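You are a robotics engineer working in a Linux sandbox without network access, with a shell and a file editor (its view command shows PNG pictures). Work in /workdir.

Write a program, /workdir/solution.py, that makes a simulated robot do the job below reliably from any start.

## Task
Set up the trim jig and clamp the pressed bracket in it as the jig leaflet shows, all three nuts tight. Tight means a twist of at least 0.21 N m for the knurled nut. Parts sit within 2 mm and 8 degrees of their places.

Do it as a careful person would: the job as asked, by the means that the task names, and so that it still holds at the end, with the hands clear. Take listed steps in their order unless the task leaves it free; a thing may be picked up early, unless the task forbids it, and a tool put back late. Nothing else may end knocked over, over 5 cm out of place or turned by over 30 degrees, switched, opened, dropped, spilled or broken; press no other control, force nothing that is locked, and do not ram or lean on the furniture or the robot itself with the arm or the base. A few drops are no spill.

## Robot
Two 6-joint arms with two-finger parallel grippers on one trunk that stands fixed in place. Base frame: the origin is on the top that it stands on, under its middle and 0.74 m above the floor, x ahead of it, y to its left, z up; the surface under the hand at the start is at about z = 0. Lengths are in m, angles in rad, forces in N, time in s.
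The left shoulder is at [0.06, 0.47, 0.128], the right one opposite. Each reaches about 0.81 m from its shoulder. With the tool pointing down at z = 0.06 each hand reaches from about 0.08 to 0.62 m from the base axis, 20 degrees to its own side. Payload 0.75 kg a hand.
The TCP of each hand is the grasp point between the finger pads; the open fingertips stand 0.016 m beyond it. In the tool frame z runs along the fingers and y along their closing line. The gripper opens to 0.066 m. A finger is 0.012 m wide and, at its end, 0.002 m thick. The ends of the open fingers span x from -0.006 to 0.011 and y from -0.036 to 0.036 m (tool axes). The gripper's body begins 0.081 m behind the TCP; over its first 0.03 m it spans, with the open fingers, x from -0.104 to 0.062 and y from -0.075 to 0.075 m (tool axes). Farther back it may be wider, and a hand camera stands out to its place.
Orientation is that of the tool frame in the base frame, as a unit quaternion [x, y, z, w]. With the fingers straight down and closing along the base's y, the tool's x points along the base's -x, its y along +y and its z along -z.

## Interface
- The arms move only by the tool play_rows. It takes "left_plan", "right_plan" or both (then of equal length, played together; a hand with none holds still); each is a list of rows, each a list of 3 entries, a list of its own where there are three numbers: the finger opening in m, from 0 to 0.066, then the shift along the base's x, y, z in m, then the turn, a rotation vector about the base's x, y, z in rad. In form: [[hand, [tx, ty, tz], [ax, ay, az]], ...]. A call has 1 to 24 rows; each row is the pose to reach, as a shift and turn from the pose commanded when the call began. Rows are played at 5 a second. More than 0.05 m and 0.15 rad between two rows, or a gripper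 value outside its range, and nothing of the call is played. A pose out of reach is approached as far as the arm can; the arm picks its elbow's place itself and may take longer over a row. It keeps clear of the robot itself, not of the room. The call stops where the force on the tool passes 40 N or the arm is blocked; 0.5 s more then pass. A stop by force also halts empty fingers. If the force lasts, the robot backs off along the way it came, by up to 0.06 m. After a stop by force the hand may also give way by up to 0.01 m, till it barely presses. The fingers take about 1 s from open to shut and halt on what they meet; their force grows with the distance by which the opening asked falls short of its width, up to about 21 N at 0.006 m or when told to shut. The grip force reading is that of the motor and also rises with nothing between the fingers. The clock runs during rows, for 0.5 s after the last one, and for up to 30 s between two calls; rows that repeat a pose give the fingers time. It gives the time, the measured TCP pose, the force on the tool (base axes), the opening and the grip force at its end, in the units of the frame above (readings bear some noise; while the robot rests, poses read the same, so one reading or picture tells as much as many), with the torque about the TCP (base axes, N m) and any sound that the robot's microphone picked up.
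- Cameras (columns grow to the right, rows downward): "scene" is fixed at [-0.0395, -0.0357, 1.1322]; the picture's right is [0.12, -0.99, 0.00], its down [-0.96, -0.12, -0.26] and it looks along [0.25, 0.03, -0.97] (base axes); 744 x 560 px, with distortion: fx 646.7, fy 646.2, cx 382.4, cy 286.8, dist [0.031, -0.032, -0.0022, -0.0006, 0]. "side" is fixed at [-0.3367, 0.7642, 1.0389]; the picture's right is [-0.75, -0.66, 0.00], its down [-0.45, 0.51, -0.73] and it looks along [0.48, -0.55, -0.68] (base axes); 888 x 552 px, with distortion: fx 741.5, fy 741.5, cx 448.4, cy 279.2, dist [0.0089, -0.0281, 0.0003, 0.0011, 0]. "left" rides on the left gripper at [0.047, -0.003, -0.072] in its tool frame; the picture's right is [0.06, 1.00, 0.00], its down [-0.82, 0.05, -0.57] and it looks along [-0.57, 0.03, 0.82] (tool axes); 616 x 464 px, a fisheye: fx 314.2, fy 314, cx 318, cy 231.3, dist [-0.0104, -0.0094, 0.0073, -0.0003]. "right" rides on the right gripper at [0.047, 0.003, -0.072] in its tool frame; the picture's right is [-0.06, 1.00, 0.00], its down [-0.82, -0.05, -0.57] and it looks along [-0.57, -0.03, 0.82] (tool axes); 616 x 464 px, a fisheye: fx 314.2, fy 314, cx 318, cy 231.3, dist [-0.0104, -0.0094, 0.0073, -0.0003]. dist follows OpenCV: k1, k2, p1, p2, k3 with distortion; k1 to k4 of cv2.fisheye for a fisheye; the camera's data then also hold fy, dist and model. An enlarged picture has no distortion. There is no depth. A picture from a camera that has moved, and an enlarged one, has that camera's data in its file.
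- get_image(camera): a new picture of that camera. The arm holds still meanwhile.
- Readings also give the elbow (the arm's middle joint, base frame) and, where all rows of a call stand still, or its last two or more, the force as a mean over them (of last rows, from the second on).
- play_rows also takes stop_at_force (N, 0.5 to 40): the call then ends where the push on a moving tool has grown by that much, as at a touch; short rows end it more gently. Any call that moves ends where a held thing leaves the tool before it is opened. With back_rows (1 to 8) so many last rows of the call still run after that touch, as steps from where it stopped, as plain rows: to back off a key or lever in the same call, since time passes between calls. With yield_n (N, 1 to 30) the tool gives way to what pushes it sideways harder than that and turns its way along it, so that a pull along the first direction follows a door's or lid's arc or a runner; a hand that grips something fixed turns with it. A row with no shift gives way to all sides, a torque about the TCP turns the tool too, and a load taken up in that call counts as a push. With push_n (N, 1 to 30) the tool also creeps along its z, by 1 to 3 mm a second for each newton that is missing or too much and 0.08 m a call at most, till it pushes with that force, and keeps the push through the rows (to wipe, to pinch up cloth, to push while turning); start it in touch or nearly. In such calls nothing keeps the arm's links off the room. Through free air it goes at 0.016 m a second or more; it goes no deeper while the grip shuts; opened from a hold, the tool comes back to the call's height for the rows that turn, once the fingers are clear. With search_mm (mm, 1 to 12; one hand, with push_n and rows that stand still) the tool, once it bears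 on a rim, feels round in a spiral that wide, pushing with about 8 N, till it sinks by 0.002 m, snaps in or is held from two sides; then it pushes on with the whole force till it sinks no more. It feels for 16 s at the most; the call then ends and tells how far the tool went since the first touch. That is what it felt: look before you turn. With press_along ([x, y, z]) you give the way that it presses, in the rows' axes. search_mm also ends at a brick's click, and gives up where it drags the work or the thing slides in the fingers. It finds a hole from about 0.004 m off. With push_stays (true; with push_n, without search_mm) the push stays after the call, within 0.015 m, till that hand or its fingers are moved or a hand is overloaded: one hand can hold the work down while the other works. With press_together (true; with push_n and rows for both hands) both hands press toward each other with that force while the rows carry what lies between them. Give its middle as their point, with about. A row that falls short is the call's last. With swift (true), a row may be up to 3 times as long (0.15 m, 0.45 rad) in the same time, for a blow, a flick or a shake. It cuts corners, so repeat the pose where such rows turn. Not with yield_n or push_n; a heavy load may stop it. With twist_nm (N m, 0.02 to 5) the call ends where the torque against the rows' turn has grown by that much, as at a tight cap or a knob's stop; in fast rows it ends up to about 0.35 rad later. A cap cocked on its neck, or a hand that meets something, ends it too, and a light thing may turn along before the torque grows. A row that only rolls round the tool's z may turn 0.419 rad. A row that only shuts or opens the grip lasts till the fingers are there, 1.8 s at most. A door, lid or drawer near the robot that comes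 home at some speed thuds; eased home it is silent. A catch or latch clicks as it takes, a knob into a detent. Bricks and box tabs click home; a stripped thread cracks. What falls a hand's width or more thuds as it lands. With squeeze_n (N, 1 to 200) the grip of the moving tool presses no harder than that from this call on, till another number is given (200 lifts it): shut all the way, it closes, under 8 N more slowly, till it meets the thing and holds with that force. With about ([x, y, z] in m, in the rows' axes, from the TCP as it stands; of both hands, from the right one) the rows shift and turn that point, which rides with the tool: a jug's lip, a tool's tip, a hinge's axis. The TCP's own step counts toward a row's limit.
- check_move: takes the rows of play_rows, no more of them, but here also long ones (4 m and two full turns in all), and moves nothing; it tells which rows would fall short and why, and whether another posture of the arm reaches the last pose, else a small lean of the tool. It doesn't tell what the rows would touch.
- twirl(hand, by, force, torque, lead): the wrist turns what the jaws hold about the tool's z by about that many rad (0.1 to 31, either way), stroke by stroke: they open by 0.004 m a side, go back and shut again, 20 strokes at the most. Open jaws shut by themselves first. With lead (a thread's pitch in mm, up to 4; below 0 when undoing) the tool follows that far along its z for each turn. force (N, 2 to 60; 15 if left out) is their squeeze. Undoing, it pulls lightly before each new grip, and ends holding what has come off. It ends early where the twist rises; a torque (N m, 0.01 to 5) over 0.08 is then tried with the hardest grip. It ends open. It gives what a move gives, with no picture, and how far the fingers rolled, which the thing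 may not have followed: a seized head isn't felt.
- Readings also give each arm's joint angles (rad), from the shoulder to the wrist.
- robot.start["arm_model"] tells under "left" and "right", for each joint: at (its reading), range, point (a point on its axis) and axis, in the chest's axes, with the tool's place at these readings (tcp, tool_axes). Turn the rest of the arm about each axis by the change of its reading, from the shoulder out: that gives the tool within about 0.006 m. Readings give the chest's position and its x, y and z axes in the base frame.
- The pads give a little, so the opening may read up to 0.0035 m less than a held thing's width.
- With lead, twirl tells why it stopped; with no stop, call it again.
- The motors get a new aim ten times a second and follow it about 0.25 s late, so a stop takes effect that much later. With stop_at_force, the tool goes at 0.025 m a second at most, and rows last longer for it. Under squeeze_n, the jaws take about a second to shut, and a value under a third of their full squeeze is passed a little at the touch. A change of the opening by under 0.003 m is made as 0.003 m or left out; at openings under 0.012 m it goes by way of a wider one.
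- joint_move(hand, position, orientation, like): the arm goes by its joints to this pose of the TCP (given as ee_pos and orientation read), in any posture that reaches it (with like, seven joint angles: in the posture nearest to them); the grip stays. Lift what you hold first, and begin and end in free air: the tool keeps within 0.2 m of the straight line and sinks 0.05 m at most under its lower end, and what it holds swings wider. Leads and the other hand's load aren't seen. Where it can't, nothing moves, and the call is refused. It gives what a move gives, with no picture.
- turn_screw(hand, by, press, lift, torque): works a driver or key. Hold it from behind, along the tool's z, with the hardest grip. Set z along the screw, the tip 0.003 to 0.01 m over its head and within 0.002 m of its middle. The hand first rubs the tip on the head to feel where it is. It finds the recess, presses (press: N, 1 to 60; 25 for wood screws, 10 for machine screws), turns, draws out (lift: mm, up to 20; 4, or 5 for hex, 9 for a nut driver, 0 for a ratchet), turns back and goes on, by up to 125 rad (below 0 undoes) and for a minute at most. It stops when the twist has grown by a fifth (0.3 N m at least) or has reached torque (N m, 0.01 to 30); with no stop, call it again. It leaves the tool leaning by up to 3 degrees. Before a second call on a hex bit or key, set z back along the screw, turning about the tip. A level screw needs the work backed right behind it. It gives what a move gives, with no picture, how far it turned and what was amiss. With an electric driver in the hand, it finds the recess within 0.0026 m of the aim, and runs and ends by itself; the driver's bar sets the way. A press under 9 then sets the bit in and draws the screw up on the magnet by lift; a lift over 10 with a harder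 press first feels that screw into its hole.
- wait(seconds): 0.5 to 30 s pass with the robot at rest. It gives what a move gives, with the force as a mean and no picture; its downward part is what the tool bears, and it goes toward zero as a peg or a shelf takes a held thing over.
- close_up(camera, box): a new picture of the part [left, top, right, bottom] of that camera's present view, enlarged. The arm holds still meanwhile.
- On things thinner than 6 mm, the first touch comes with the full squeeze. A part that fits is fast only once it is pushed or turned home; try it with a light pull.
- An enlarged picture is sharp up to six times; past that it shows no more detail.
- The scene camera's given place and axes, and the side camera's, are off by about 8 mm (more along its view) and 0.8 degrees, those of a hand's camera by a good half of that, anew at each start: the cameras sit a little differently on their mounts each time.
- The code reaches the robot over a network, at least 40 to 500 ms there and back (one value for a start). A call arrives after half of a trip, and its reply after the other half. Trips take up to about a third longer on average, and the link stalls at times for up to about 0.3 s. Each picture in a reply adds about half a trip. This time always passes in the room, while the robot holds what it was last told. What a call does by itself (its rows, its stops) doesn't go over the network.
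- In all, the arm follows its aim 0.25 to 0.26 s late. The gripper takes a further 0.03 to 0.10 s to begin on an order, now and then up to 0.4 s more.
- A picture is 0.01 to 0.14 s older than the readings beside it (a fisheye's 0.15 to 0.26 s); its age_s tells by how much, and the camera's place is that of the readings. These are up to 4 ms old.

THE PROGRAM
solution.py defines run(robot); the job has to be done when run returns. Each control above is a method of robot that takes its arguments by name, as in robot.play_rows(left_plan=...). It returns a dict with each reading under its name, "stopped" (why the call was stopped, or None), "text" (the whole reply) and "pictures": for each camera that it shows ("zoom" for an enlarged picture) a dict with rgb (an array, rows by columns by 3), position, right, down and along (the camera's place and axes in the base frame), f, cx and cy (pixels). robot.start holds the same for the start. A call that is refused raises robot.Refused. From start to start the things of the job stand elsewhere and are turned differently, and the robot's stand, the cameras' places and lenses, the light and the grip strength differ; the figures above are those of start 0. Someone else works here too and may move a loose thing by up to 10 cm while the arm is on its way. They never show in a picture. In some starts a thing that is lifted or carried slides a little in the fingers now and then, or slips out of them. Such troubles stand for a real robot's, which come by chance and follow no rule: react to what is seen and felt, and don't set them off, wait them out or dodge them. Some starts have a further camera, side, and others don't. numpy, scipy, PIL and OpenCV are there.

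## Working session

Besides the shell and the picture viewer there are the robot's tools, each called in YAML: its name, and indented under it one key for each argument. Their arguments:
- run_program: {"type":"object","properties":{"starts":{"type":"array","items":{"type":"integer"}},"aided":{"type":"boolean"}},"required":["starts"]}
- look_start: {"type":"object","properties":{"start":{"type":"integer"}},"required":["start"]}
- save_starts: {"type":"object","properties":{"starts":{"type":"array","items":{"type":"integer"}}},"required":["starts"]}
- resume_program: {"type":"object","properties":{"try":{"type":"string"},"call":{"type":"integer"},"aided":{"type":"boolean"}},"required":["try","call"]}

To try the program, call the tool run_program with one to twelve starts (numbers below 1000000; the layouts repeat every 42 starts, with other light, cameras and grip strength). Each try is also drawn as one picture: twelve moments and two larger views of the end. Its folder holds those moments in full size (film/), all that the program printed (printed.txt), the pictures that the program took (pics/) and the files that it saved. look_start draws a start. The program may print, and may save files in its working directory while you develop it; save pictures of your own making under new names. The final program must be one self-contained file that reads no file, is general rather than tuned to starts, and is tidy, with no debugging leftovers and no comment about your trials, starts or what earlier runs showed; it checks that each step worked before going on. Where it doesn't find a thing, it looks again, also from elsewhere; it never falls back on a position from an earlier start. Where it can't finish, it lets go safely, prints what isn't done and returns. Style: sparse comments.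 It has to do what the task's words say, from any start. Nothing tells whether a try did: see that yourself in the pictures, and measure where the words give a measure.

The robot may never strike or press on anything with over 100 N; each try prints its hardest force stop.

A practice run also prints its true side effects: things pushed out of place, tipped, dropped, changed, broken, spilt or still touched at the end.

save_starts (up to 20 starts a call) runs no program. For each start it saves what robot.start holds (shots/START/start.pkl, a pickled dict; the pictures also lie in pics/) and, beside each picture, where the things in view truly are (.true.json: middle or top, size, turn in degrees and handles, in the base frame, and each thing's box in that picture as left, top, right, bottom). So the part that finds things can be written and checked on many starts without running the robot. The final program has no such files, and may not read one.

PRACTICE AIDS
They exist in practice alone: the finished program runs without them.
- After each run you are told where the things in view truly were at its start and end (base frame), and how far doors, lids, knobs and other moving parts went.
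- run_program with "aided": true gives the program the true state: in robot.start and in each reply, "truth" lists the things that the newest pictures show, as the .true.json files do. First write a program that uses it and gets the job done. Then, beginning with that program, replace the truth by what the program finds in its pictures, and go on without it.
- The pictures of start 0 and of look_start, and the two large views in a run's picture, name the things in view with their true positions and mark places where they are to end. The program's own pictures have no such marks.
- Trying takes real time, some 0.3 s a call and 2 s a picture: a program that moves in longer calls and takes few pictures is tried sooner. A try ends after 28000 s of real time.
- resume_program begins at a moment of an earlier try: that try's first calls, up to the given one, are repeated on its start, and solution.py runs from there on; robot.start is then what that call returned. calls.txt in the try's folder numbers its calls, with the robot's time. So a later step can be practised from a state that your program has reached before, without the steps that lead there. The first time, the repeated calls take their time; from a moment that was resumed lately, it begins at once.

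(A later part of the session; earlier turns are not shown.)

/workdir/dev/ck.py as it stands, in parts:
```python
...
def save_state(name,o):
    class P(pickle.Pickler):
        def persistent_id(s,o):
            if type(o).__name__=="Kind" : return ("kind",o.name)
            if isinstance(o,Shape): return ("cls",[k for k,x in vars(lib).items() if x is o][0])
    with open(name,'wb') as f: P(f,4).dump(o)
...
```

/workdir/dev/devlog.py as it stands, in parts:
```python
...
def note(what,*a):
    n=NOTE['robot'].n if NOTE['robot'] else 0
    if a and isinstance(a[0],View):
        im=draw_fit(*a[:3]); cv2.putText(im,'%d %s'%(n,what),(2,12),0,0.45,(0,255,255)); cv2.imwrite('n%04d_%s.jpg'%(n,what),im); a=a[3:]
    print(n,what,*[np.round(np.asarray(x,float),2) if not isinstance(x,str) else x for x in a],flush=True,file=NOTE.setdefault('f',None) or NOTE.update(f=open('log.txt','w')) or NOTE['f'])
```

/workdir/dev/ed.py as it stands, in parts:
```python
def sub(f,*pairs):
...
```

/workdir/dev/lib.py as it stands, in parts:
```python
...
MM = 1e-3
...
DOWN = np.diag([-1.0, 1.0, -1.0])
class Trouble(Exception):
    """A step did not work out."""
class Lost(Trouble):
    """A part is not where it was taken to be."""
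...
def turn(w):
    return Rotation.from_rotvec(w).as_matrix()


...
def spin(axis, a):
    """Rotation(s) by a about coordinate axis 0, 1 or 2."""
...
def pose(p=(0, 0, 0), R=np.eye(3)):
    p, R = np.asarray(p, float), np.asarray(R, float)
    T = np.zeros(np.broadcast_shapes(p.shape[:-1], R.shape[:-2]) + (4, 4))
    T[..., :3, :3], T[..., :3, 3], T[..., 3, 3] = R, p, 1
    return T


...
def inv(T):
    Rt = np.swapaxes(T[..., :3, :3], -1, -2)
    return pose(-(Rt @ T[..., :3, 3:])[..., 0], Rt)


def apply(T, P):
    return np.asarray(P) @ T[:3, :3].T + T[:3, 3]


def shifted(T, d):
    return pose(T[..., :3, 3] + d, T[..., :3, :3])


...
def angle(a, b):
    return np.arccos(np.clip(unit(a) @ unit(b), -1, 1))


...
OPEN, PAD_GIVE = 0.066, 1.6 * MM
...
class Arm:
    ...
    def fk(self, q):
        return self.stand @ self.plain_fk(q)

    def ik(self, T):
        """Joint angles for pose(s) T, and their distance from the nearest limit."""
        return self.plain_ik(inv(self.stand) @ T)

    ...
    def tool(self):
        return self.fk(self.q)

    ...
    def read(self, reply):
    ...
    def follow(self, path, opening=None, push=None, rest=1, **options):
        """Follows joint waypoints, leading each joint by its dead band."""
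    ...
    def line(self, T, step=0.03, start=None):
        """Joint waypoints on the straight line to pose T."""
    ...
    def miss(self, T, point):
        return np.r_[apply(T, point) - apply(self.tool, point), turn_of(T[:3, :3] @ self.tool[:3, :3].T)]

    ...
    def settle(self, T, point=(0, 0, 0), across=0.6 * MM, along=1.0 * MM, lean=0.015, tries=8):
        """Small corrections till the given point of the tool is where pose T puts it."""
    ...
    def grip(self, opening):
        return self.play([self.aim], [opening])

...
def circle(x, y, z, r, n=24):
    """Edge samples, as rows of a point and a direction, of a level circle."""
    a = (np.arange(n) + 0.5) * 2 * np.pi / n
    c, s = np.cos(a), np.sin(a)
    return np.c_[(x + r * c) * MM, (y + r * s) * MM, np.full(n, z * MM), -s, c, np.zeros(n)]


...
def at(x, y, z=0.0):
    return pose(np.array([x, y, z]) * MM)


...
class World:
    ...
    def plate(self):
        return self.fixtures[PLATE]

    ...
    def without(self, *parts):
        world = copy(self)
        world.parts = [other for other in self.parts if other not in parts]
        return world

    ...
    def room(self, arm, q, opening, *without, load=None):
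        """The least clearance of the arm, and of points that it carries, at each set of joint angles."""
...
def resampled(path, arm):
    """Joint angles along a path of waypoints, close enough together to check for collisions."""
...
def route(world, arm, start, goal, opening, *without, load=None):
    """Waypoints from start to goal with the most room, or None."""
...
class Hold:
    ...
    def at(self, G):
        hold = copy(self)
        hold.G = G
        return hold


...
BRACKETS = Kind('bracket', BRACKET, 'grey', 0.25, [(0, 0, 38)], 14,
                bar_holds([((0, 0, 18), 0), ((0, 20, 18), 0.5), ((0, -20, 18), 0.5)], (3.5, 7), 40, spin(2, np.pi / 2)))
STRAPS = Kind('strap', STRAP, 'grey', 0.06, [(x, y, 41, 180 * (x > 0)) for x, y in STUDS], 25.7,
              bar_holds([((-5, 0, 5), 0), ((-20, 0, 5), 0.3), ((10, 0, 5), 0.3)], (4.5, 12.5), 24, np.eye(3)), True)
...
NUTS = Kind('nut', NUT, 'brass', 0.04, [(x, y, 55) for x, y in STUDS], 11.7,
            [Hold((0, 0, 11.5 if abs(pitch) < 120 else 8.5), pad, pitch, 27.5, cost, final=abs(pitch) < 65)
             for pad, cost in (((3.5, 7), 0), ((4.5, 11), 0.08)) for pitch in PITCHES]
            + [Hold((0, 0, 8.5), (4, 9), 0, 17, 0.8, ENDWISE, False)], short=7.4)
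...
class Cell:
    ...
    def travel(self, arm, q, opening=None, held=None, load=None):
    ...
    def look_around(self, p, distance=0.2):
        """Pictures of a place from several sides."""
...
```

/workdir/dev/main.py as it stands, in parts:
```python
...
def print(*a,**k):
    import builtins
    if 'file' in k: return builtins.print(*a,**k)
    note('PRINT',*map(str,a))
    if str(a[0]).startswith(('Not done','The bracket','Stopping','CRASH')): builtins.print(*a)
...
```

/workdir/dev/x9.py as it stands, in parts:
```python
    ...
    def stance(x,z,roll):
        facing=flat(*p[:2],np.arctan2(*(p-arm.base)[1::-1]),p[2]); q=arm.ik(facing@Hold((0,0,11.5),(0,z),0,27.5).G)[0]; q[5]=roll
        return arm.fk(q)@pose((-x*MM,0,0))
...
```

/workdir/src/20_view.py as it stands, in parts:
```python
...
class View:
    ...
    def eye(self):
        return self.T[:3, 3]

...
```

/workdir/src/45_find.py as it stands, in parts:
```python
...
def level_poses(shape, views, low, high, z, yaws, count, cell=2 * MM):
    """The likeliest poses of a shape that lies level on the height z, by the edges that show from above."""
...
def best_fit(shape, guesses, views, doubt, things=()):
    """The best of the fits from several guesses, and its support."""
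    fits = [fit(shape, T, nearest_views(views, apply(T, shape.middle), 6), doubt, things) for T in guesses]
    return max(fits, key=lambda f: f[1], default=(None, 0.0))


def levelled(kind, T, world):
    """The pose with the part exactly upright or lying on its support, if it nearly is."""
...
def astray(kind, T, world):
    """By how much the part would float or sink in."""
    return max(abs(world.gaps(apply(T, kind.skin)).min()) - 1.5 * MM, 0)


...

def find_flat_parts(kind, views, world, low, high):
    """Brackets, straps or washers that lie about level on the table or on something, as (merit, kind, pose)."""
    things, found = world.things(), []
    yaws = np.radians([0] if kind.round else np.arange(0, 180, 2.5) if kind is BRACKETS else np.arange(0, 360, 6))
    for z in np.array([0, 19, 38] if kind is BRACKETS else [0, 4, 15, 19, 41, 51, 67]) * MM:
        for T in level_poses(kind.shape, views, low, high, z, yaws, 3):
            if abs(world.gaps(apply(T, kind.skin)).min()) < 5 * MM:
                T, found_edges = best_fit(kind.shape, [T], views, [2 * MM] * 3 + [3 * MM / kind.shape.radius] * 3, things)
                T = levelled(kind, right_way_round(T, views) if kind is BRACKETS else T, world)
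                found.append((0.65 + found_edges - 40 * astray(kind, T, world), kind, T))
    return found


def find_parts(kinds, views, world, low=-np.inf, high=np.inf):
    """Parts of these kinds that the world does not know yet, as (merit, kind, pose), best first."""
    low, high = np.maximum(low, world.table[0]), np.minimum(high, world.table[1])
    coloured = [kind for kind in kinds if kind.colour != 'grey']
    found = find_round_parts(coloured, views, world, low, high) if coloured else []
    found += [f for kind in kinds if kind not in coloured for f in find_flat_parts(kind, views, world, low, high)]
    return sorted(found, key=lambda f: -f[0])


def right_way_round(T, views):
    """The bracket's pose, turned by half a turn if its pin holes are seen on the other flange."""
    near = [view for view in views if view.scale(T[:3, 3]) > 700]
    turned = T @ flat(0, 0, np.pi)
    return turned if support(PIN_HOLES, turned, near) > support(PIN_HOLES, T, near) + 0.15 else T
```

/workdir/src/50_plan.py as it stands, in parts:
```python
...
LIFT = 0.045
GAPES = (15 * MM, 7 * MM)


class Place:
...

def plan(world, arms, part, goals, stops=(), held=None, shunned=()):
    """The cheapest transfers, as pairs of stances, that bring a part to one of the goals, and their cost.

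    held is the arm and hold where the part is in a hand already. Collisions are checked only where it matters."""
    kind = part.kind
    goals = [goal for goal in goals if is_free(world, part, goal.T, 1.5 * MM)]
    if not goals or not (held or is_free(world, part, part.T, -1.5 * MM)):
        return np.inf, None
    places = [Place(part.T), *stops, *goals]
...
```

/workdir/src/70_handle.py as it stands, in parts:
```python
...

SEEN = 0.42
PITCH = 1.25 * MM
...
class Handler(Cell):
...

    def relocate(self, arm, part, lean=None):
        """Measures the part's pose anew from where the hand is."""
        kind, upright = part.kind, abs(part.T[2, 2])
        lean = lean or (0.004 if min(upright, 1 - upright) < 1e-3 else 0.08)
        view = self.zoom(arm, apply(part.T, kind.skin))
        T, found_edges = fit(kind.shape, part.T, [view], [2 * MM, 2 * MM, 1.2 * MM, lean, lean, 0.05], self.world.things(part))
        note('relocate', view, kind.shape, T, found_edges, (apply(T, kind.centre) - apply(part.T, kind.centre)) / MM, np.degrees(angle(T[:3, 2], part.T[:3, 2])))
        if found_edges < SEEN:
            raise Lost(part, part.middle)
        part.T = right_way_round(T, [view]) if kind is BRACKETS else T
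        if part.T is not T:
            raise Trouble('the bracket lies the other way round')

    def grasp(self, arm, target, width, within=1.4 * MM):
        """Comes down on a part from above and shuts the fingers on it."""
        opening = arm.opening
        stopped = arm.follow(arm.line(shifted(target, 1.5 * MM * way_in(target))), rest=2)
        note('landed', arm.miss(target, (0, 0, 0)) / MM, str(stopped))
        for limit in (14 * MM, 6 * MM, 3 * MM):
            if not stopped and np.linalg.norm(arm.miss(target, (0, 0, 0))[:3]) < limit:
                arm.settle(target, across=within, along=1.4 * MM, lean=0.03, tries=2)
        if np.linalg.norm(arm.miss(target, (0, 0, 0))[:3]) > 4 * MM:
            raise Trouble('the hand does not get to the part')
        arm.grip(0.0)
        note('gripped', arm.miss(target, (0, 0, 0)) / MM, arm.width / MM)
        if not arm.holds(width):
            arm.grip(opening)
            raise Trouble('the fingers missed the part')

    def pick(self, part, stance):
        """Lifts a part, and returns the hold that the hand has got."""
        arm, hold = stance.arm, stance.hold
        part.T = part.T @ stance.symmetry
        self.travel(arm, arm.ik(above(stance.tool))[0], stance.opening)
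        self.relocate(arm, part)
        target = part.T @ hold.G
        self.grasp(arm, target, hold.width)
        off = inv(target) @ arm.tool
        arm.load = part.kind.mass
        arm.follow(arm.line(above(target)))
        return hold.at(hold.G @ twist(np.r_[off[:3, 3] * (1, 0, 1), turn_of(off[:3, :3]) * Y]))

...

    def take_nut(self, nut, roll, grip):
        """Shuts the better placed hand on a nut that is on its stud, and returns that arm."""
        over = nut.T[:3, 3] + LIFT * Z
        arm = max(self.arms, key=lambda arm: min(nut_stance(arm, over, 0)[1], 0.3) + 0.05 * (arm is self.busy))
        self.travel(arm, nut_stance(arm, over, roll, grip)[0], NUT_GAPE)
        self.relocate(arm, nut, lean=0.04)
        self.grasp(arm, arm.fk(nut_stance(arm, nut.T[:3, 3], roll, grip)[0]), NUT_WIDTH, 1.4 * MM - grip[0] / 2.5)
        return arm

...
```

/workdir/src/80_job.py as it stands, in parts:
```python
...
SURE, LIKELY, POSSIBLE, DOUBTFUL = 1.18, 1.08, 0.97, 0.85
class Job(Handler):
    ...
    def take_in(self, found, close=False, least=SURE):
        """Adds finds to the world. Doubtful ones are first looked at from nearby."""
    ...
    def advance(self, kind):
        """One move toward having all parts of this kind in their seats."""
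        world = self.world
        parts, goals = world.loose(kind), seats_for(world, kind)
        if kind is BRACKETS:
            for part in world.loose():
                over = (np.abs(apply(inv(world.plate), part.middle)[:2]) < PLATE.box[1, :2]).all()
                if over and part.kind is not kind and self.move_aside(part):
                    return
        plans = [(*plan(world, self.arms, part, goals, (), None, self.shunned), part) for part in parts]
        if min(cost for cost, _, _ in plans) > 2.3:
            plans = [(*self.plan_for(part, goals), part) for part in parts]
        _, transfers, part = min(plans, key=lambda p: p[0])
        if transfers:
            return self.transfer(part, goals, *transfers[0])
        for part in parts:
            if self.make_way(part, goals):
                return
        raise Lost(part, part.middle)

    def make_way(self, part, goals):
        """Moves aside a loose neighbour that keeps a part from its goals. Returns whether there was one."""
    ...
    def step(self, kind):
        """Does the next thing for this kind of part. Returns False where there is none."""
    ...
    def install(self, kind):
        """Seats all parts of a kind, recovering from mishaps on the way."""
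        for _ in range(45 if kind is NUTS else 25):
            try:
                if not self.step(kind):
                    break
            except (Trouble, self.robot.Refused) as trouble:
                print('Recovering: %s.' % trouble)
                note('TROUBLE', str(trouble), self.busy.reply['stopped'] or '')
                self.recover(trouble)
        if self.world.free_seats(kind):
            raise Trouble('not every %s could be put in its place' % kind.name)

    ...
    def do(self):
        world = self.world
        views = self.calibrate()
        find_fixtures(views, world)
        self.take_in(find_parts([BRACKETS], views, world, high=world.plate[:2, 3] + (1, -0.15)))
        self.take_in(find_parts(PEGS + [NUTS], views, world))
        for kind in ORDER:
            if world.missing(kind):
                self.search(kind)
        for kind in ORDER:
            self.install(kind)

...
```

```bash
cd /workdir/dev; cat > e1.py <<'E'
from ed import sub
sub('50_plan.py',
("""def plan(world, arms""",
'''def plan_drag(world, arms, part):
    """An arm and two poses of its shut fingers that draw a part by its top toward more room, or None."""
    skin, world = apply(part.T, part.kind.skin), world.without(part)
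    top, foot = skin[skin[:, 2] > skin[:, 2].max() - MM].mean(0), np.r_[part.middle[:2], skin[:, 2].min()]
    around = np.vstack([circle(0, 0, z, r, 16)[:, :3] for z in (7, 18, 30) for r in (18, 26, 36)]) + foot
    moves = [length * spin(2, a) @ X for length in (0.018, 0.03, 0.045) for a in np.arange(16) * np.pi / 8]
    moves.sort(key=lambda move: 0.01 * np.linalg.norm(move) - np.minimum(world.gaps(around + move), 6 * MM).mean())
    least = min(world.gaps(skin + 2 * MM * Z).min(), 0) - MM
    for move in moves:
        way = np.linspace(0, move, 5)
        if world.gaps(skin + 2 * MM * Z + way[:, None]).min() < least:
            continue
        for lean, arm, roll in product((0, 0.5), arms, (0, 1.57, -1.57, 0.8, -0.8)):
            R = spin(2, np.arctan2(*(top - arm.base)[1::-1])) @ spin(1, -lean) @ DOWN @ spin(2, roll)
            T = pose(top + way - R @ FINGERTIP, R)
            q, margin = arm.ik(np.concatenate([shifted(T[:1], LIFT * Z), T]))
            if margin.min() > 0 and world.room(arm, q, 0).min() > 0.6 * MM:
                return arm, T[0], T[-1]
    return None


def plan(world, arms'''),
("GAPES = (15 * MM, 7 * MM)\n","GAPES = (15 * MM, 7 * MM)\nFINGERTIP = np.array([4.7, 0, 16]) * MM\n"))
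sub('70_handle.py',
("def relocate(self, arm, part, lean=None):","def relocate(self, arm, part, lean=None, least=SEEN):"),
("        if found_edges < SEEN:\n            raise Lost","        if found_edges < least:\n            raise Lost"),
("SEEN = 0.42","SEEN, GLIMPSED = 0.42, 0.33"),
("def grasp(self, arm, target, width, within=1.4 * MM):","def grasp(self, arm, part, target, width, within=1.4 * MM):"),
("raise Trouble('the fingers missed the part')","raise Lost(part, part.middle)"),
("""        self.relocate(arm, part)
        target = part.T @ hold.G
        self.grasp(arm, target, hold.width)""","""        self.relocate(arm, part, least=GLIMPSED)
        target = part.T @ hold.G
        self.grasp(arm, part, target, hold.width)"""),
("self.grasp(arm, arm.fk(nut_stance","self.grasp(arm, nut, arm.fk(nut_stance"),
("""    def take_nut(self""",
'''    def drag(self, part, arm, start, end):
        """Draws a part along with the fingertips on its top."""
        before = part.middle
        self.travel(arm, arm.ik(shifted(start, LIFT * Z))[0], 0.04)
        self.relocate(arm, part, least=GLIMPSED)
        start, end = (shifted(T, part.middle - before - 2.5 * MM * Z) for T in (start, end))
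        arm.grip(0.0)
        if not arm.follow(arm.line(shifted(start, 5 * MM * Z)), rest=2):
            arm.settle(shifted(start, 5 * MM * Z), across=2 * MM, along=2 * MM, lean=0.05, tries=2)
            arm.follow(arm.line(start) + arm.line(end, 0.005, start))
        note('dragged', arm.miss(end, FINGERTIP) / MM, (end - start)[:3, 3] / MM)

    def take_nut(self'''))
sub('80_job.py',
("""        raise Lost(part, part.middle)

    def make_way""","""        drag = plan_drag(world, self.arms, part)
        if drag:
            self.drag(part, *drag)
        raise Lost(part, part.middle)

    def make_way"""),
("""        for _ in range(45 if kind is NUTS else 25):
            try:
                if not self.step(kind):
                    break
            except (Trouble, self.robot.Refused) as trouble:
""","""        mishaps = 0
        for _ in range(60):
            try:
                if mishaps == 15 or not self.step(kind):
                    break
            except (Trouble, self.robot.Refused) as trouble:
                mishaps += 1
"""))
sub('45_find.py',
(("def find_flat_parts","def find_parts"),
'''def find_flat_parts(kind, views, world, low, high, aslant):
    """Brackets, straps or washers that lie level, or else aslant, on something, as (merit, kind, pose)."""
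    shape, things, found = kind.shape, world.things(), []
    yaws = np.radians([0] if kind.round else np.arange(0, 180, 2.5) if kind is BRACKETS else np.arange(0, 360, 6))
    for z in np.array([0, 9, 19, 28, 38, 50] if kind is BRACKETS else [0, 4, 9, 15, 19, 26, 34, 41, 51, 59, 67]) * MM:
        for level in level_poses(shape, views, low, high, z, yaws, 3):
            guesses = [(level, 3 * MM)] * int(abs(world.gaps(apply(level, kind.skin)).min()) < 5 * MM)
            if aslant:
                guesses += [(T, 5 * MM) for T in slanted(kind, level, world)]
            for T, play in guesses:
                T, found_edges = best_fit(shape, [T], views, [2 * MM] * 3 + [play / shape.radius] * 3, things)
                T = levelled(kind, right_way_round(T, views) if kind is BRACKETS else T, world)
                found.append((0.65 + found_edges - 40 * astray(kind, T, world), kind, T))
    return found


'''),
("""def find_flat_parts(""",'''def slanted(kind, level, world):
    """Up to two poses near a level one in which the part is tilted so that it lies lower on what is there."""
    middle = apply(level, kind.centre)
    turns = [turn(tilt * spin(2, a) @ level[:3, 0]) for tilt in (0.08, 0.16, 0.25, 0.35, 0.5, 0.7) for a in np.arange(8) * np.pi / 4]
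    poses = pose(middle, np.array([np.eye(3)] + turns)) @ pose(-middle) @ level
    rises = np.arange(10, -10.1, -2) * MM
    P = np.array([apply(T, kind.skin[::len(kind.skin) // 150 + 1]) for T in poses])
    gaps = np.array([world.gaps(P + rise * Z).min(1) for rise in rises])
    free = np.logical_and.accumulate(gaps > -0.5 * MM).sum(0)
    heights = np.where((free > 0) & (free < len(rises)), rises[free - 1] - gaps[free - 1, np.arange(len(poses))], np.inf)
    return [shifted(poses[i], heights[i] * Z) for i in np.argsort(heights)[:2] if i and heights[i] < heights[0]]


def find_flat_parts('''),
("def find_parts(kinds, views, world, low=-np.inf, high=np.inf):","def find_parts(kinds, views, world, low=-np.inf, high=np.inf, aslant=True):"),
("find_flat_parts(kind, views, world, low, high)]","find_flat_parts(kind, views, world, low, high, aslant)]"))
sub('80_job.py',("high=world.plate[:2, 3] + (1, -0.15)))","high=world.plate[:2, 3] + (1, -0.15), aslant=False))"))
E
python3 e1.py
cat > stress.py <<'E'
import random
_Job2=Job
class Job(_Job2):
    """drops parts on purpose (practice only)"""
    QUOTA={'rest button':1,'locating pin':0,'heel post':0,'guide post':1,'bracket':1,'strap':3,'washer':3,'nut':3}
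    def __init__(s,robot):
        _Job2.__init__(s,robot); s.left=dict(s.QUOTA); s.rng=random.Random(int(1e6*abs(robot.start['left_ee_pos'][0]+robot.start['right_ft_force'][0]))); s.last=None
    def put(s,part,hold,stance):
        k=part.kind.name
        if s.left[k] and (s.last!=k or s.rng.random()<0.4):
            s.left[k]-=1; s.last=k; arm=stance.arm
            f=s.rng.choice([0,0,s.rng.random(),s.rng.random()*0.9])
            if f:
                load=apply(inv(hold.G),part.kind.skin)
                path=route(s.world,arm,arm.q,arm.ik(shifted(stance.tool,LIFT*Z))[0],arm.opening,part,load=load)
                if path:
                    Q=resampled([arm.q]+path,arm); arm.follow(list(Q[1:int(f*len(Q))+2][::-4][::-1]))
            note('DROP',k,f,arm.tool[:3,3]/MM,apply(inv(s.world.plate),arm.tool[:3,3])/MM)
            arm.grip(min(arm.width+0.008,OPEN)); arm.grip(0.0)
            if arm.width<3*MM: return False,hold
        s.last=None
        return _Job2.put(s,part,hold,stance)
    def search_near(s,kind,p,reach,close=False):
        views=s.look_around(p,0.2 if kind is not BRACKETS else 0.25)
        if not close: save_state('v%d.pkl'%s.robot.n,(s.arms,s.world,kind,p,reach,[dict({k:x for k,x in v.__dict__.items() if k!='cache'}) for v in views]))
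        s.take_in(find_parts([kind],views,s.world,p[:2]-reach,p[:2]+reach),close,LIKELY if close else SURE)
E
cd ..; python3 dev/build.py dev/devlog.py dev/main.py dev/stress.py; cd dev; sed -n 1,60p ../src/20_view.py
cat > t3.py <<'E'
from ck import *
import time
for f in sorted(glob.glob('/tmp/bad_nut*'))[:6]+sorted(glob.glob('/tmp/bad_strap*'))[:6]:
    arms,W,part=load(f); t=time.time(); d=plan_drag(W,arms,part)
    print(f,apply(inv(W.plate),part.middle)/MM, d and (d[0].name,(d[2]-d[1])[:3,3]/MM), round(time.time()-t,1))
t=time.time(); print([np.degrees(angle(T[:3,2],Z)) for T in slanted(STRAPS,W.plate@at(-120,20,9),W)],time.time()-t)
t=time.time(); print([np.degrees(angle(T[:3,2],Z)) for T in slanted(BRACKETS,W.plate@at(-20,-170,28),W)],time.time()-t)
E
python3 t3.py
```

```text
2262 lines
# ---------------------------------------------------------------- pictures

PACKING = np.float32(4096)


def given_pose(picture):
    return pose(picture['position'], np.column_stack([picture[k] for k in ('right', 'down', 'along')]))


class View:
    """A picture with its camera's pose. For a hand's camera the pose follows the arm's calibration."""

    def __init__(self, picture, arm=None):
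        self.rgb, self.arm = picture['rgb'], arm
        self.size = np.array(self.rgb.shape[1::-1])
        self.f = np.array([picture['f'], picture.get('fy', picture['f'])])
        self.centre = np.array([picture['cx'], picture['cy']])
        self.model, self.dist = picture.get('model'), picture.get('dist')
        self.T = given_pose(picture)
        self.cache = {}
        if arm:
            self.reading, self.width = arm.plain_ik(self.T @ inv(arm.nominal_mount))[0], arm.width
            self.update()

    def update(self):
        self.tool = self.arm.fk(self.reading + self.arm.offsets)
        self.T = self.tool @ self.arm.mount

    @property
    def eye(self):
        return self.T[:3, 3]

    def project(self, P, T=None):
        T = self.T if T is None else T
        C = (np.asarray(P) - T[:3, 3]) @ T[:3, :3]
        if self.model == 'fisheye':
            r = np.maximum(np.hypot(C[..., 0], C[..., 1]), 1e-9)
            a = np.minimum(np.arctan2(r, C[..., 2]), 1.5)
            k, s = self.dist, a * a
            xy = C[..., :2] * (a * (1 + s * (k[0] + s * (k[1] + s * (k[2] + s * k[3])))) / r)[..., None]
        else:
            xy = C[..., :2] / np.maximum(C[..., 2:], 1e-4)
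            if self.model:
                k1, k2, p1, p2, k3 = self.dist
                x, y, s = xy[..., 0], xy[..., 1], np.minimum((xy ** 2).sum(-1), 1.2)
                g = 1 + s * (k1 + s * (k2 + s * k3))
                xy = np.stack([x * g + 2 * p1 * x * y + p2 * (s + 2 * x * x),
                               y * g + 2 * p2 * x * y + p1 * (s + 2 * y * y)], -1)
        return xy * self.f + self.centre

    def rays(self, uv):
        uv = np.asarray(uv, float).reshape(-1, 1, 2)
        K = np.array([[self.f[0], 0, self.centre[0]], [0, self.f[1], self.centre[1]], [0, 0, 1]])
        undistort = cv2.fisheye.undistortPoints if self.model == 'fisheye' else cv2.undistortPoints
        xy = undistort(uv, K, np.array(self.dist, float) if self.model else None).reshape(-1, 2)
        return unit(np.c_[xy, np.ones(len(xy))]) @ self.T[:3, :3].T

    def inside(self, uv, margin=2):
        ok = ((uv >= margin) & (uv <= self.size - 1 - margin)).all(-1)
        if self.model == 'fisheye':
/tmp/bad_nut_1_17.pkl [127.39 -62.3   14.2 ] ('right', array([18.,  0.,  0.])) 0.0
/tmp/bad_nut_1_38.pkl [ 132.29 -114.47   14.2 ] ('right', array([18.,  0.,  0.])) 0.0
/tmp/bad_nut_1_43.pkl [ 23.88 -32.52  26.7 ] None 1.4
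/tmp/bad_nut_1_5.pkl [ -22.45 -130.49   32.2 ] ('right', array([-21.21, -21.21,   0.  ])) 0.1
/tmp/bad_nut_1_63.pkl [ 7.89 31.93 26.7 ] None 1.5
/tmp/bad_nut_1_65.pkl [ -52.34 -306.56    8.7 ] ('right', array([  0., -30.,   0.])) 0.0
/tmp/bad_strap_1_11.pkl [  11.55 -277.34    9.2 ] ('right', array([ 17.22, -41.57,   0.  ])) 0.1
/tmp/bad_strap_1_13.pkl [  32.65 -191.77    9.2 ] ('right', array([  6.89, -16.63,   0.  ])) 0.1
/tmp/bad_strap_1_15.pkl [-41.47  20.19  23.2 ] None 2.7
/tmp/bad_strap_1_22.pkl [ 56.41 -54.46  23.2 ] ('right', array([30.,  0.,  0.])) 0.1
/tmp/bad_strap_1_23.pkl [  49.71 -177.35    5.2 ] ('right', array([18.,  0.,  0.])) 0.1
/tmp/bad_strap_1_24.pkl [ 54.95 -58.26  23.2 ] ('right', array([30.,  0.,  0.])) 0.0
[np.float64(20.053522829578817), np.float64(14.323944878270567)] 0.029686450958251953
[] 0.06906509399414062
```

run_program:
  starts: [128,130,131,132]

```text
start 128: the program ran to its end; ended at 2708 s after 1231 calls; force stops 0; side effects: none; picture: runs/040_start128/film.png
truly, at the start (base frame, m): black rest button middle [0.097, 0.004, 0.016], turned -73.0 degrees; black rest button middle [0.187, -0.013, 0.016], turned -144.0 degrees; black rest button middle [0.18, -0.121, 0.011], turned -88.0 degrees; brass locating pin middle [0.126, 0.157, 0.023], turned 159.0 degrees; brass locating pin middle [0.597, 0.274, 0.023], turned 29.0 degrees; red guide post middle [0.471, 0.391, 0.036], turned -18.0 degrees; red guide post middle [0.469, 0.118, 0.036], turned 77.0 degrees; blue heel post middle [0.471, 0.077, 0.02], turned 176.0 degrees; blue heel post middle [0.197, 0.163, 0.02], turned 161.0 degrees; blue heel post middle [0.284, 0.323, 0.02], turned -40.0 degrees; pressed seat bracket middle [0.328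, -0.485, 0.015], turned 147.0 degrees; clamp strap middle [0.413, -0.238, 0.02], turned -85.0 degrees; thick washer middle [0.332, -0.246, 0.017], turned -85.0 degrees; clamp strap middle [0.417, -0.284, 0.02], turned -85.0 degrees; thick washer middle [0.336, -0.292, 0.017], turned -82.0 degrees; clamp strap middle [0.422, -0.33, 0.02], turned -85.0 degrees
truly, at the end (base frame, m): black rest button middle [0.303, -0.146, 0.022], turned -34.0 degrees; black rest button middle [0.303, 0.046, 0.022], turned -114.0 degrees; black rest button middle [0.367, -0.05, 0.022], turned 72.0 degrees; brass locating pin middle [0.367, 0.046, 0.029], turned -125.0 degrees; brass locating pin middle [0.367, -0.146, 0.029], turned 11.0 degrees; red guide post middle [0.335, 0.078, 0.042], turned -12.0 degrees; red guide post middle [0.335, -0.178, 0.042], turned 87.0 degrees; blue heel post middle [0.431, -0.05, 0.026], turned 130.0 degrees; blue heel post middle [0.239, -0.146, 0.026], turned 101.0 degrees; blue heel post middle [0.239, 0.046, 0.026], turned 127.0 degrees; pressed seat bracket middle [0.336, -0.05, 0.052], turned -90.0 degrees; clamp strap middle [0.269, 0.045, 0.046], turned -90.0 degrees; thick washer middle [0.271, 0.046, 0.053], turned -173.0 degrees; clamp strap middle [0.269, -0.145, 0.045], turned -90.0 degrees; thick washer middle [0.399, -0.05, 0.052], turned 105.0 degrees; clamp strap middle [0.401, -0.05, 0.045], turned -90.0 degrees
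Stopping: not every nut could be put in its place.
Not done: 1 x nut to be seated, 3 x nut to be tightened.

start 130: the program ran to its end; ended at 5431 s after 2284 calls; force stops 0; side effects: none; picture: runs/040_start130/film.png
truly, at the start (base frame, m): black rest button middle [0.099, 0.128, 0.016], turned 41.0 degrees; black rest button middle [0.474, -0.023, 0.016], turned -45.0 degrees; black rest button middle [0.386, 0.362, 0.016], turned -110.0 degrees; brass locating pin middle [0.204, 0.013, 0.023], turned 47.0 degrees; brass locating pin middle [0.548, 0.237, 0.023], turned 130.0 degrees; red guide post middle [0.152, 0.008, 0.036], turned 111.0 degrees; red guide post middle [0.487, 0.256, 0.036], turned 57.0 degrees; blue heel post middle [0.239, 0.331, 0.02], turned -147.0 degrees; blue heel post middle [0.493, 0.089, 0.011], turned -90.0 degrees; blue heel post middle [0.5, 0.187, 0.011], turned -87.0 degrees; pressed seat bracket middle [0.433, -0.484, 0.015], turned -12.0 degrees; clamp strap middle [0.404, -0.272, 0.02], turned -88.0 degrees; thick washer middle [0.322, -0.274, 0.017], turned -89.0 degrees; clamp strap middle [0.405, -0.318, 0.02], turned -89.0 degrees; thick washer middle [0.323, -0.32, 0.017], turned -89.0 degrees; clamp strap middle [0.406, -0.364, 0.02], turned -89.0 degrees
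truly, at the end (base frame, m): black rest button middle [0.303, 0.046, 0.022], turned -84.0 degrees; black rest button middle [0.367, -0.05, 0.022], turned -60.0 degrees; black rest button middle [0.303, -0.146, 0.022], turned -70.0 degrees; brass locating pin middle [0.367, -0.146, 0.029], turned -162.0 degrees; brass locating pin middle [0.367, 0.046, 0.029], turned 70.0 degrees; red guide post middle [0.335, -0.178, 0.042], turned 111.0 degrees; red guide post middle [0.335, 0.078, 0.042], turned 57.0 degrees; blue heel post middle [0.239, 0.046, 0.026], turned 18.0 degrees; blue heel post middle [0.431, -0.05, 0.026], turned -35.0 degrees; blue heel post middle [0.239, -0.146, 0.026], turned -124.0 degrees; pressed seat bracket middle [0.335, -0.05, 0.052], turned -90.0 degrees; clamp strap middle [0.401, -0.05, 0.045], turned 90.0 degrees; thick washer middle [0.271, 0.046, 0.052], turned -98.0 degrees; clamp strap middle [0.268, -0.146, 0.045], turned -90.0 degrees; thick washer middle [0.399, -0.049, 0.052], turned 128.0 degrees; clamp strap middle [0.269, 0.045, 0.045], turned -90.0 degrees
Stopping: not every nut could be put in its place.
Not done: 1 x nut to be seated, 3 x nut to be tightened.

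start 131: the program ran to its end; ended at 2186 s after 1053 calls; force stops 0; side effects: none; picture: runs/040_start131/film.png
truly, at the start (base frame, m): black rest button middle [0.48, 0.124, 0.016], turned -105.0 degrees; black rest button middle [0.398, 0.389, 0.016], turned 73.0 degrees; black rest button middle [0.49, 0.038, 0.011], turned 89.0 degrees; brass locating pin middle [0.394, 0.336, 0.023], turned -66.0 degrees; brass locating pin middle [0.178, -0.015, 0.023], turned -29.0 degrees; red guide post middle [0.186, 0.218, 0.036], turned -77.0 degrees; red guide post middle [0.477, -0.182, 0.036], turned 21.0 degrees; blue heel post middle [0.116, 0.132, 0.02], turned 128.0 degrees; blue heel post middle [0.469, -0.083, 0.02], turned -28.0 degrees; blue heel post middle [0.544, 0.203, 0.02], turned 134.0 degrees; pressed seat bracket middle [0.354, -0.498, 0.015], turned 54.0 degrees; clamp strap middle [0.409, -0.249, 0.02], turned -90.0 degrees; thick washer middle [0.327, -0.249, 0.017], turned -90.0 degrees; clamp strap middle [0.409, -0.295, 0.02], turned -90.0 degrees; thick washer middle [0.327, -0.295, 0.017], turned -90.0 degrees; clamp strap middle [0.409, -0.341, 0.02], turned -90.0 degrees
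truly, at the end (base frame, m): black rest button middle [0.367, -0.05, 0.022], turned -24.0 degrees; black rest button middle [0.303, 0.046, 0.022], turned -12.0 degrees; black rest button middle [0.303, -0.146, 0.022], turned -176.0 degrees; brass locating pin middle [0.367, -0.146, 0.029], turned 133.0 degrees; brass locating pin middle [0.367, 0.046, 0.029], turned 146.0 degrees; red guide post middle [0.335, 0.078, 0.042], turned -83.0 degrees; red guide post middle [0.335, -0.178, 0.042], turned -35.0 degrees; blue heel post middle [0.239, 0.046, 0.026], turned -52.0 degrees; blue heel post middle [0.239, -0.146, 0.026], turned -57.0 degrees; blue heel post middle [0.431, -0.05, 0.026], turned -168.0 degrees; pressed seat bracket middle [0.334, -0.051, 0.052], turned -90.0 degrees; clamp strap middle [0.269, -0.147, 0.045], turned -90.0 degrees; thick washer middle [0.399, -0.05, 0.052], turned -143.0 degrees; clamp strap middle [0.401, -0.05, 0.045], turned 90.0 degrees; thick washer middle [0.271, -0.146, 0.052], turned -60.0 degrees; clamp strap middle [0.269, 0.046, 0.045], turned -90.0 degrees
The bracket is clamped and all three nuts are tight.

start 132: the program ran to its end; ended at 8097 s after 2623 calls; force stops 0; side effects: none; picture: runs/040_start132/film.png
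truly, at the start (base frame, m): black rest button middle [0.42, 0.375, 0.016], turned 147.0 degrees; black rest button middle [0.373, 0.115, 0.016], turned 124.0 degrees; black rest button middle [0.293, 0.366, 0.016], turned -130.0 degrees; brass locating pin middle [0.565, 0.214, 0.023], turned -44.0 degrees; brass locating pin middle [0.219, 0.133, 0.023], turned -171.0 degrees; red guide post middle [0.139, 0.072, 0.036], turned 150.0 degrees; red guide post middle [0.214, 0.206, 0.036], turned 16.0 degrees; blue heel post middle [0.437, 0.329, 0.02], turned -41.0 degrees; blue heel post middle [0.099, 0.221, 0.02], turned 48.0 degrees; blue heel post middle [0.322, 0.114, 0.018], turned -171.0 degrees; pressed seat bracket middle [0.324, -0.43, 0.015], turned -2.0 degrees; clamp strap middle [0.359, -0.244, 0.02], turned -88.0 degrees; thick washer middle [0.277, -0.246, 0.017], turned -89.0 degrees; clamp strap middle [0.36, -0.29, 0.02], turned -89.0 degrees; thick washer middle [0.278, -0.292, 0.017], turned -89.0 degrees; clamp strap middle [0.362, -0.336, 0.02], turned -89.0 degrees
truly, at the end (base frame, m): black rest button middle [0.303, 0.046, 0.022], turned -56.0 degrees; black rest button middle [0.367, -0.05, 0.022], turned 16.0 degrees; black rest button middle [0.303, -0.146, 0.022], turned 34.0 degrees; brass locating pin middle [0.367, -0.146, 0.029], turned -125.0 degrees; brass locating pin middle [0.367, 0.046, 0.029], turned -12.0 degrees; red guide post middle [0.335, -0.178, 0.042], turned -78.0 degrees; red guide post middle [0.335, 0.078, 0.042], turned 34.0 degrees; blue heel post middle [0.239, -0.146, 0.026], turned -116.0 degrees; blue heel post middle [0.239, 0.046, 0.026], turned -128.0 degrees; blue heel post middle [0.431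, -0.049, 0.026], turned -79.0 degrees; pressed seat bracket middle [0.335, -0.05, 0.053], turned -90.0 degrees; clamp strap middle [0.269, -0.146, 0.046], turned -90.0 degrees; thick washer middle [0.278, -0.247, 0.017], turned -20.0 degrees; clamp strap middle [0.401, -0.05, 0.046], turned 91.0 degrees; thick washer middle [0.279, -0.293, 0.017], turned -55.0 degrees; clamp strap middle [0.401, -0.011, 0.037], turned -63.0 degrees
Stopping: not every strap could be put in its place.
Not done: 1 x strap to be seated, 3 x washer to be seated, 3 x nut to be seated, 3 x nut to be tightened.
```

```bash
cd /workdir; cat > dev/drops.py <<'E'
import sys,re
for d in sys.argv[1:]:
    L=open(d+'/log.txt').read().splitlines(); print('##',d,L[-1]); out=[]; last=None; rep=0
    for l in L:
        w=l.split()
        if len(w)<2: continue
        if w[1]=='DROP': s='\n'+w[0]+' DROP '+re.sub(r'\[.*?\] ','',' '.join(w[2:]),1)
        elif w[1]=='find' and int(w[0])>100: s=' | %s f %s'%(w[0],' '.join(re.sub(r'(\d\d)\.\d+',r'\1',' '.join(w[2:])).split()[-6:]).replace('[ ','[').replace(' ]',']'))
        elif w[1]=='dragged': s=' | drag'
        elif w[1]=='PRINT' and 'should be' not in l: s=' | '+w[0]+' '+' '.join(w[2:])[:60]
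        elif w[1]=='--' and int(w[0])>100: s=' >'
        else: continue
        out.append(s)
    for line in ''.join(out).split('\n'): print(line[:int(420)])
E
python3 dev/drops.py runs/040_*
```

```text
## runs/040_start128 1231 END 425.71

85 DROP rest button 0.17 [-133.61 39.24 141.23] > | 126 f 1.42 [101 -104 11] 90 > > > | 181 f button 1.41 [203 225 10] 90 > > > > > > >
292 DROP guide post 0.0 [140.91 440.15 92.94] | 305 f post 1.48 [477 389 36] 0.0 > > >
344 DROP bracket 0.41 [ 69.24 -306.09 158.45] | 357 f 1.21 [409 -365 32] 23 > >
380 DROP strap 0.0 [ 68.95 -189.39 77.09] | 394 f 1.39 [308 -104 45] 6.9 >
401 DROP strap 0.0 [ 84.63 -233.9 76.52] | 414 f [418 -239 21] 2.77 >
434 DROP strap 0.0 [ 61.62 0.07 116.12] | 448 f strap 1.19 [407 -89 38] 22 > > > | drag | 522 f strap 1.45 [372 31 18] 0.0 | 535 f strap 1.01 [376 -1.15 36] 0.0 | 544 f strap 0.95 [376 1.37 48] 15 | 544 f strap 0.94 [376 1.35 48] 15 | 544 f strap 0.91 [377 2.12 53] 2.87 | 544 f strap 0.88 [377 -1.56 44] 3.69 | 544 f 0.85 [410 -52 52] 5.18 | 544 f strap 0.98 [306 96 57] 5.71 | 554 f strap 0.87 [345 111 23] 2.13 | 554 
711 DROP washer 0.88 [ -43.55 -112.76 112.68] | 724 f 1.34 [277 -185 19] 0.0 > >
745 DROP nut 0.6 [-103.83 -85.37 110.76] | 758 f nut 1.4 [159 -69 8.63] 180 >
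767 DROP washer 0.49 [ 45.35 -98.03 122.67] | 781 f 1.27 [422 -184 20] 0.0 > >
806 DROP washer 0.0 [ 77.72 -130.11 79.95] | 820 f 1.33 [420 -187 20] 0.0 > >
846 DROP nut 0.28 [-110.79 -193.39 93.21] | 860 f 1.47 [230 -249 8.43] 0.0 > >
927 DROP nut 0.55 [-15.23 -81.8 144.06] > > | 1229 Stopping: not every nut could be put in its place. | 1231 Not done: 1 x nut to be seated, 3 x nut to be tightened.
## runs/040_start130 2284 END 748.99

98 DROP rest button 0.38 [ 63.17 286.59 88.6 ] | 112 f button 1.4 [379 325 16] 180 > > > | 170 f button 1.37 [186 141 10] 90 > > > > > > > > > >
317 DROP guide post 0.0 [-179.99 56.62 92.79] | 331 f post 1.41 [146 1.99 35] 0.0 > > >
366 DROP bracket 0.0 [ 102.8 -434.09 67.98] | 379 f 1.24 [432 -483 14] 0.0 > >
401 DROP strap 0.0 [ 61.96 -222.62 79.82] | 415 f 1.17 [256 -119 30] 3.3 | 424 f strap 1.1 [297 -85 32] 1.14 > >
446 DROP strap 0.0 [ 73.09 -314.29 78.78] | 459 f 1.24 [401 -272 20] 2.88 > | 485 f strap 1.53 [360 28 22] 0.0 | 498 f strap 1.01 [398 110 13] 44 | 507 f strap 0.89 [374 111 14] 37 | 507 f strap 0.87 [399 116 19] 17 | 507 f strap 0.86 [365 111 14] 37 | 507 f strap 0.85 [365 111 14] 38 | 507 f strap 0.97 [216 -87 22] 0.0 | 516 f 0.86 [263 -152 68] 45 | 516 f 0.85 [263 -154 72] 26 | 516 f strap 0.97 [210 -30 22] 0.0 | 
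820 DROP strap 0.0 [ 73.21 -315.67 79.31] | 833 f 1.14 [404 -366 20] 6.82 | 842 f 1.13 [404 -366 20] 7.18 > >
867 DROP washer 0.0 [ -5.38 -268.58 77.68] | 880 f [397 -304 8.1] 4.51 | 889 f 1.21 [397 -304 6.28] 0.0 > >
908 DROP washer 0.0 [ -7.03 -222.54 78.04] | 921 f 1.16 [327 -278 14] 46 | 930 f 1.17 [327 -278 14] 46 >
936 DROP washer 0.27 [ 35.22 -180.24 72.42] | 950 f 1.3 [352 -227 2.02] 0.0 > > >
995 DROP nut 0.0 [ 134.73 -114.58 70.98] | 1009 f 1.34 [471 -165 8.62] 0.0 >
1018 DROP nut 0.41 [ 52.83 -90.98 104.42] | 1032 f nut 1.26 [390 -75 26] 0.0 >
1041 DROP nut 0.49 [-90.61 -55.6 101. ] | 1054 f 0.87 [276 -127 28] 90 > | drag | 1243 f nut 1.25 [391 -75 26] 0.0 | drag | 1367 f 1.27 [392 -76 26] 0.0 | 1473 f [277 -125 30] 69 | 1482 f 0.87 [275 -124 29] 54 | 1482 f 0.87 [275 -124 29] 54 | drag | 1499 f nut 1.26 [393 -77 26] 0.0 | drag | 1622 f nut 1.31 [394 -79 26] 0.0 | drag | 1744 f nut 1.32 [395 -80. 26] 0.0 | 1850 f 0.87 [277 -125 30] 71 | 1859 f 0.86 [275 -1
## runs/040_start131 1053 END 282.15

84 DROP rest button 0.0 [ 67.98 439.59 82.21] | 104 Setting the rest button down: the left arm was stopped: stop | 115 f button 1.03 [381 118 14] 100 | 124 f button 1.25 [380 119 11] 90 > > > | drag | 188 f button 1.03 [364 119 13] 70 | 197 f button 1.26 [364 118 11] 90 > | 221 f button 1.36 [524 256 11] 90 > > > | 272 f pin 1.27 [377 370 11] 90 > > > > >
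343 DROP guide post 0.0 [-144.81 269.4 91.78] | 357 f post 1.46 [183 219 36] 0.0 > > >
394 DROP bracket 0.0 [ 16.74 -451.81 68.6 ] | 407 f 1.3 [353 -498 14] 0.0 > | 424 f 1.31 [353 -499 14] 0.0 > >
456 DROP strap 0.0 [ 65.75 -246.67 75.85] | 470 f 1.12 [408 -296 19] 0.0 | 479 f 1.12 [407 -296 19] 0.0 > >
502 DROP strap 0.63 [ 103.36 -103.75 102.84] | 516 f 1.15 [439 -158 23] 0.0 | 525 f 1.16 [439 -158 23] 0.0 > >
550 DROP strap 0.0 [ 112.44 -111.86 80.21] | 563 f 1.15 [439 -158 22] 0.0 | 572 f 1.17 [439 -158 22] 0.0 > > >
611 DROP washer 0.0 [ -1.99 -198.6 76.62] | 624 f 1.22 [297. -262 7.36] 3.06 > >
646 DROP washer 0.45 [ 66.62 -158.92 110.73] | 660 f 1.33 [399 -214 1.92] 0.0 > >
683 DROP washer 0.0 [ 66.98 -160.87 61.99] | 697 f 1.34 [397 -215 2.03] 0.0 > >
718 DROP nut 0.0 [-159.88 -16.14 68.97] | 731 f nut 1.36 [169 -68 8.46] 0.0 > >
793 DROP nut 0.76 [ 48.37 -65.1 142.46] | 807 f nut 1.29 [387 -96 31] 56 > >
866 DROP nut 0.0 [ 66.58 -59.43 85.32] | 879 f 1.23 [430 -109 26] 180 > > | 1053 The bracket is clamped and all three nuts are tight.
## runs/040_start132 2623 END 1786.1
 | 141 f button 1.25 [375 116 15] 34 >
149 DROP rest button 0.0 [-36.58 415.49 81.66] | 162 f button 1.37 [301 404 11] 90 > > > > > > > > >
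317 DROP guide post 0.78 [-19.51 149.04 101.4 ] | 320 Setting the guide post down: the left arm was stopped: stopp | 332 f post 1.27 [328 96 28] 90 > > >
372 DROP bracket 0.0 [ -10.39 -382.76 66.96] | 385 f 1.24 [327 -431 14] 0.0 > | 409 f bracket 1.26 [323 -50 58] 9.88 > >
430 DROP strap 0.86 [-74.16 -98.81 133.23] | 444 f 1.08 [275. -236 24] 15 | 453 f 1.11 [274 -237 23] 17 > >
475 DROP strap 0.8 [ 80.45 -51.25 105.3 ] | 489 f strap 1.23 [277 25 47] 4.85 > | 503 f 1.16 [436 -100 23] 2.09 | 512 f 1.09 [438 -101 23] 2.7 > >
542 DROP strap 0.42 [ 40.05 12.98 107.06] | 555 f strap 1.17 [301 112 14] 45 | 566 f 0.86 [324 114 14] 35 | 566 f 0.86 [333 114 14] 36 | 566 f 0.86 [333 114 14] 36 | 566 f strap 0.86 [334 114 14] 36 | 566 f strap 0.86 [334 114 14] 36 | 566 f strap 0.85 [333 114 14] 36 | 566 f strap 1.14 [301 113 13] 45 | 575 f strap 0.87 [315 114 22] 35 | 575 f strap 0.86 [320 114 14] 36 | 575 f strap 0.86 [321 114 14] 36 | 575 f str/workdir/dev/drops.py:7: DeprecationWarning: 'count' is passed as positional argument
  if w[1]=='DROP': s='\n'+w[0]+' DROP '+re.sub(r'\[.*?\] ','',' '.join(w[2:]),1)
```

```bash
cd /workdir; sed -i 's/,1)$/,count=1)/' dev/drops.py; grep -h -B2 dragged runs/040_*/log.txt | grep -E "dragged|relocate" | cut -c1-130 | head -24; echo; sed -n '/^434 DROP/,/^700 /p' runs/040_start128/log.txt | grep -vE "find strap 0\.|TEXT $|TROUBLE|settled|fixture" | cut -c1-130 | head -50
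```

```text
506 relocate 0.87 [ 0.12 -0.45  0.33] 0.31
508 relocate 0.36 [-2.02  0.45  1.18] 11.56
511 dragged [-0.83  0.14 -0.29  2.13 -1.44 -1.67] [-27.72  11.48   0.  ]
1229 relocate 0.77 [0.96 0.4  1.08] 0.03
1232 dragged [-0.09  0.81 -2.18 -6.88 -1.97  2.2 ] [ 31.82 -31.82   0.  ]
1352 relocate 0.77 [ 0.99 -0.27  0.99] 0.03
1356 dragged [-0.17  0.7  -0.66 -0.45  5.42  2.06] [ 31.82 -31.82   0.  ]
1485 relocate 0.8 [0.52 0.01 1.12] 0.01
1488 dragged [-1.59 -0.28 -3.93 -0.85  8.94  3.03] [ 31.82 -31.82   0.  ]
1607 relocate 0.77 [ 0.11 -0.02  0.97] 0.02
1611 dragged [ 0.56  0.89 -0.27  1.08  4.1   4.01] [ 11.48 -27.72   0.  ]
1730 relocate 0.76 [0.19 0.08 1.34] 0.04
1733 dragged [ 0.28  0.49 -1.97  2.39  5.2   0.34] [ 21.21 -21.21   0.  ]
1861 relocate 0.77 [0.15 0.43 1.27] 0.03
1864 dragged [ 0.44 -0.13 -1.53 -3.96 -0.45  7.72] [ 21.21 -21.21   0.  ]
1983 relocate 0.79 [0.1  0.23 1.41] 0.03
1987 dragged [ 0.12  0.75 -1.59  1.09 -0.25 -3.19] [ 21.21 -21.21   0.  ]
170 relocate 0.9 [ 0.29 -0.5   0.97] 0.1
174 relocate 0.7 [ 0.55 -0.04  0.68] 0.1
177 dragged [-1.92  1.37 -2.7   7.78  7.48 -2.55] [-18.   0.   0.]
1219 relocate 0.67 [-0.67  1.03 -0.27] 3.74
1223 dragged [ 0.94 -0.2   0.04  0.91 -2.35 -1.75] [21.21 21.21  0.  ]
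1265 relocate 0.67 [-0.56  0.76  0.52] 0.72
1268 dragged [-0.26  0.43 -2.76 -2.69  4.92 -4.12] [21.21 21.21  0.  ]

434 DROP strap 0.0 [402.37 -50.41 116.12] [ 61.62   0.07 116.12]
436 PRINT Recovering: the strap is not where it should be.
448 find strap 1.19 [407.76 -89.99  38.09] 22.79
448 -- strap r(411,-239,34 t3 o39) r(267,45,58 t0 o39)
450 relocate 0.82 [-0.19 -0.14  0.35] 2.12
451 landed [-0.42  0.13 -0.53  1.48  1.36 -2.79] None
452 gripped [ 0.29  0.46  0.65 -0.25 -2.13  0.5 ] 23.2
455 held 0.72 [-0.82 -0.42  0.41] [ 0.01  0.26 -0.02]
462 entered [ 0.74  2.87 -0.25  9.42 -0.8   1.39]
467 entered [  0.49  -0.23  10.83  33.61 -10.24   0.76]
468 pushed [ 0.62 -0.52 -0.57 -2.4   2.38 -1.86]
471 relocate 0.81 [-1.19 -0.61 -0.94] 1.53
471 -- strap l(275,45,58 t0 o39) l(276,45,58 t0 o39)
475 relocate 0.79 [1.67 0.01 0.55] 0.04
476 landed [ 0.45  0.9   0.27 -2.1   0.74 -1.08] None
477 gripped [-0.03  0.47  0.67 -2.2   0.81 -2.3 ] 23.2
480 held 0.67 [0.22 0.01 0.07] [0.18 0.28 0.05]
483 entered [  1.32  -0.25   7.92 -22.23  -4.73  -3.73]
484 pushed [ 0.3   0.52 -0.24 -5.5  -5.76  0.15]
487 relocate 0.8 [ 0.37 -0.85  0.24] 0.18
487 -- strap r(411,-90,50 t23 o31) r(405,-50,58 t0 o39)
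491 relocate 0.83 [-0.43 -0.06  0.54] 1.99
492 landed [ 1.41  1.59  1.01  4.01  1.91 -3.06] None
496 gripped [ 0.62  0.31  0.    8.14 -0.76  0.45] 23.2
499 held 0.76 [-0.6  -0.42  0.19] [-0.09  0.12 -0.01]
502 entered [  1.22  -0.07   9.85  11.69 -12.2    3.67]
503 pushed [ 1.06 -0.39 -1.74  0.08 -2.73  3.58]
506 relocate 0.87 [ 0.12 -0.45  0.33] 0.31
508 relocate 0.36 [-2.02  0.45  1.18] 11.56
511 dragged [-0.83  0.14 -0.29  2.13 -1.44 -1.67] [-27.72  11.48   0.  ]
511 PRINT Recovering: the strap is not where it should be.
522 find strap 1.45 [372.7   31.18  18.02] 0.0
522 PRINT Recovering: the strap is not where it should be.
535 find strap 1.01 [376.11  -1.15  36.42] 0.0
689 find strap 1.2 [ 423.98 -284.95   21.02] 2.19
689 -- strap r(425,-284,34 t2 o39) r(276,-147,58 t0 o39)
692 relocate 0.84 [ 0.36  0.22 -0.03] 0.02
693 landed [ 0.75 -0.65  0.65  2.83 -2.07  0.91] None
694 gripped [ 0.72 -0.14  0.93  1.76 -3.12 -0.47] 23.2
697 held 0.71 [ 0.33 -0.46 -0.49] [-0.34  0.54  0.19]
700 entered [  0.25   1.07   6.54  24.58 -12.63  -1.86]
```

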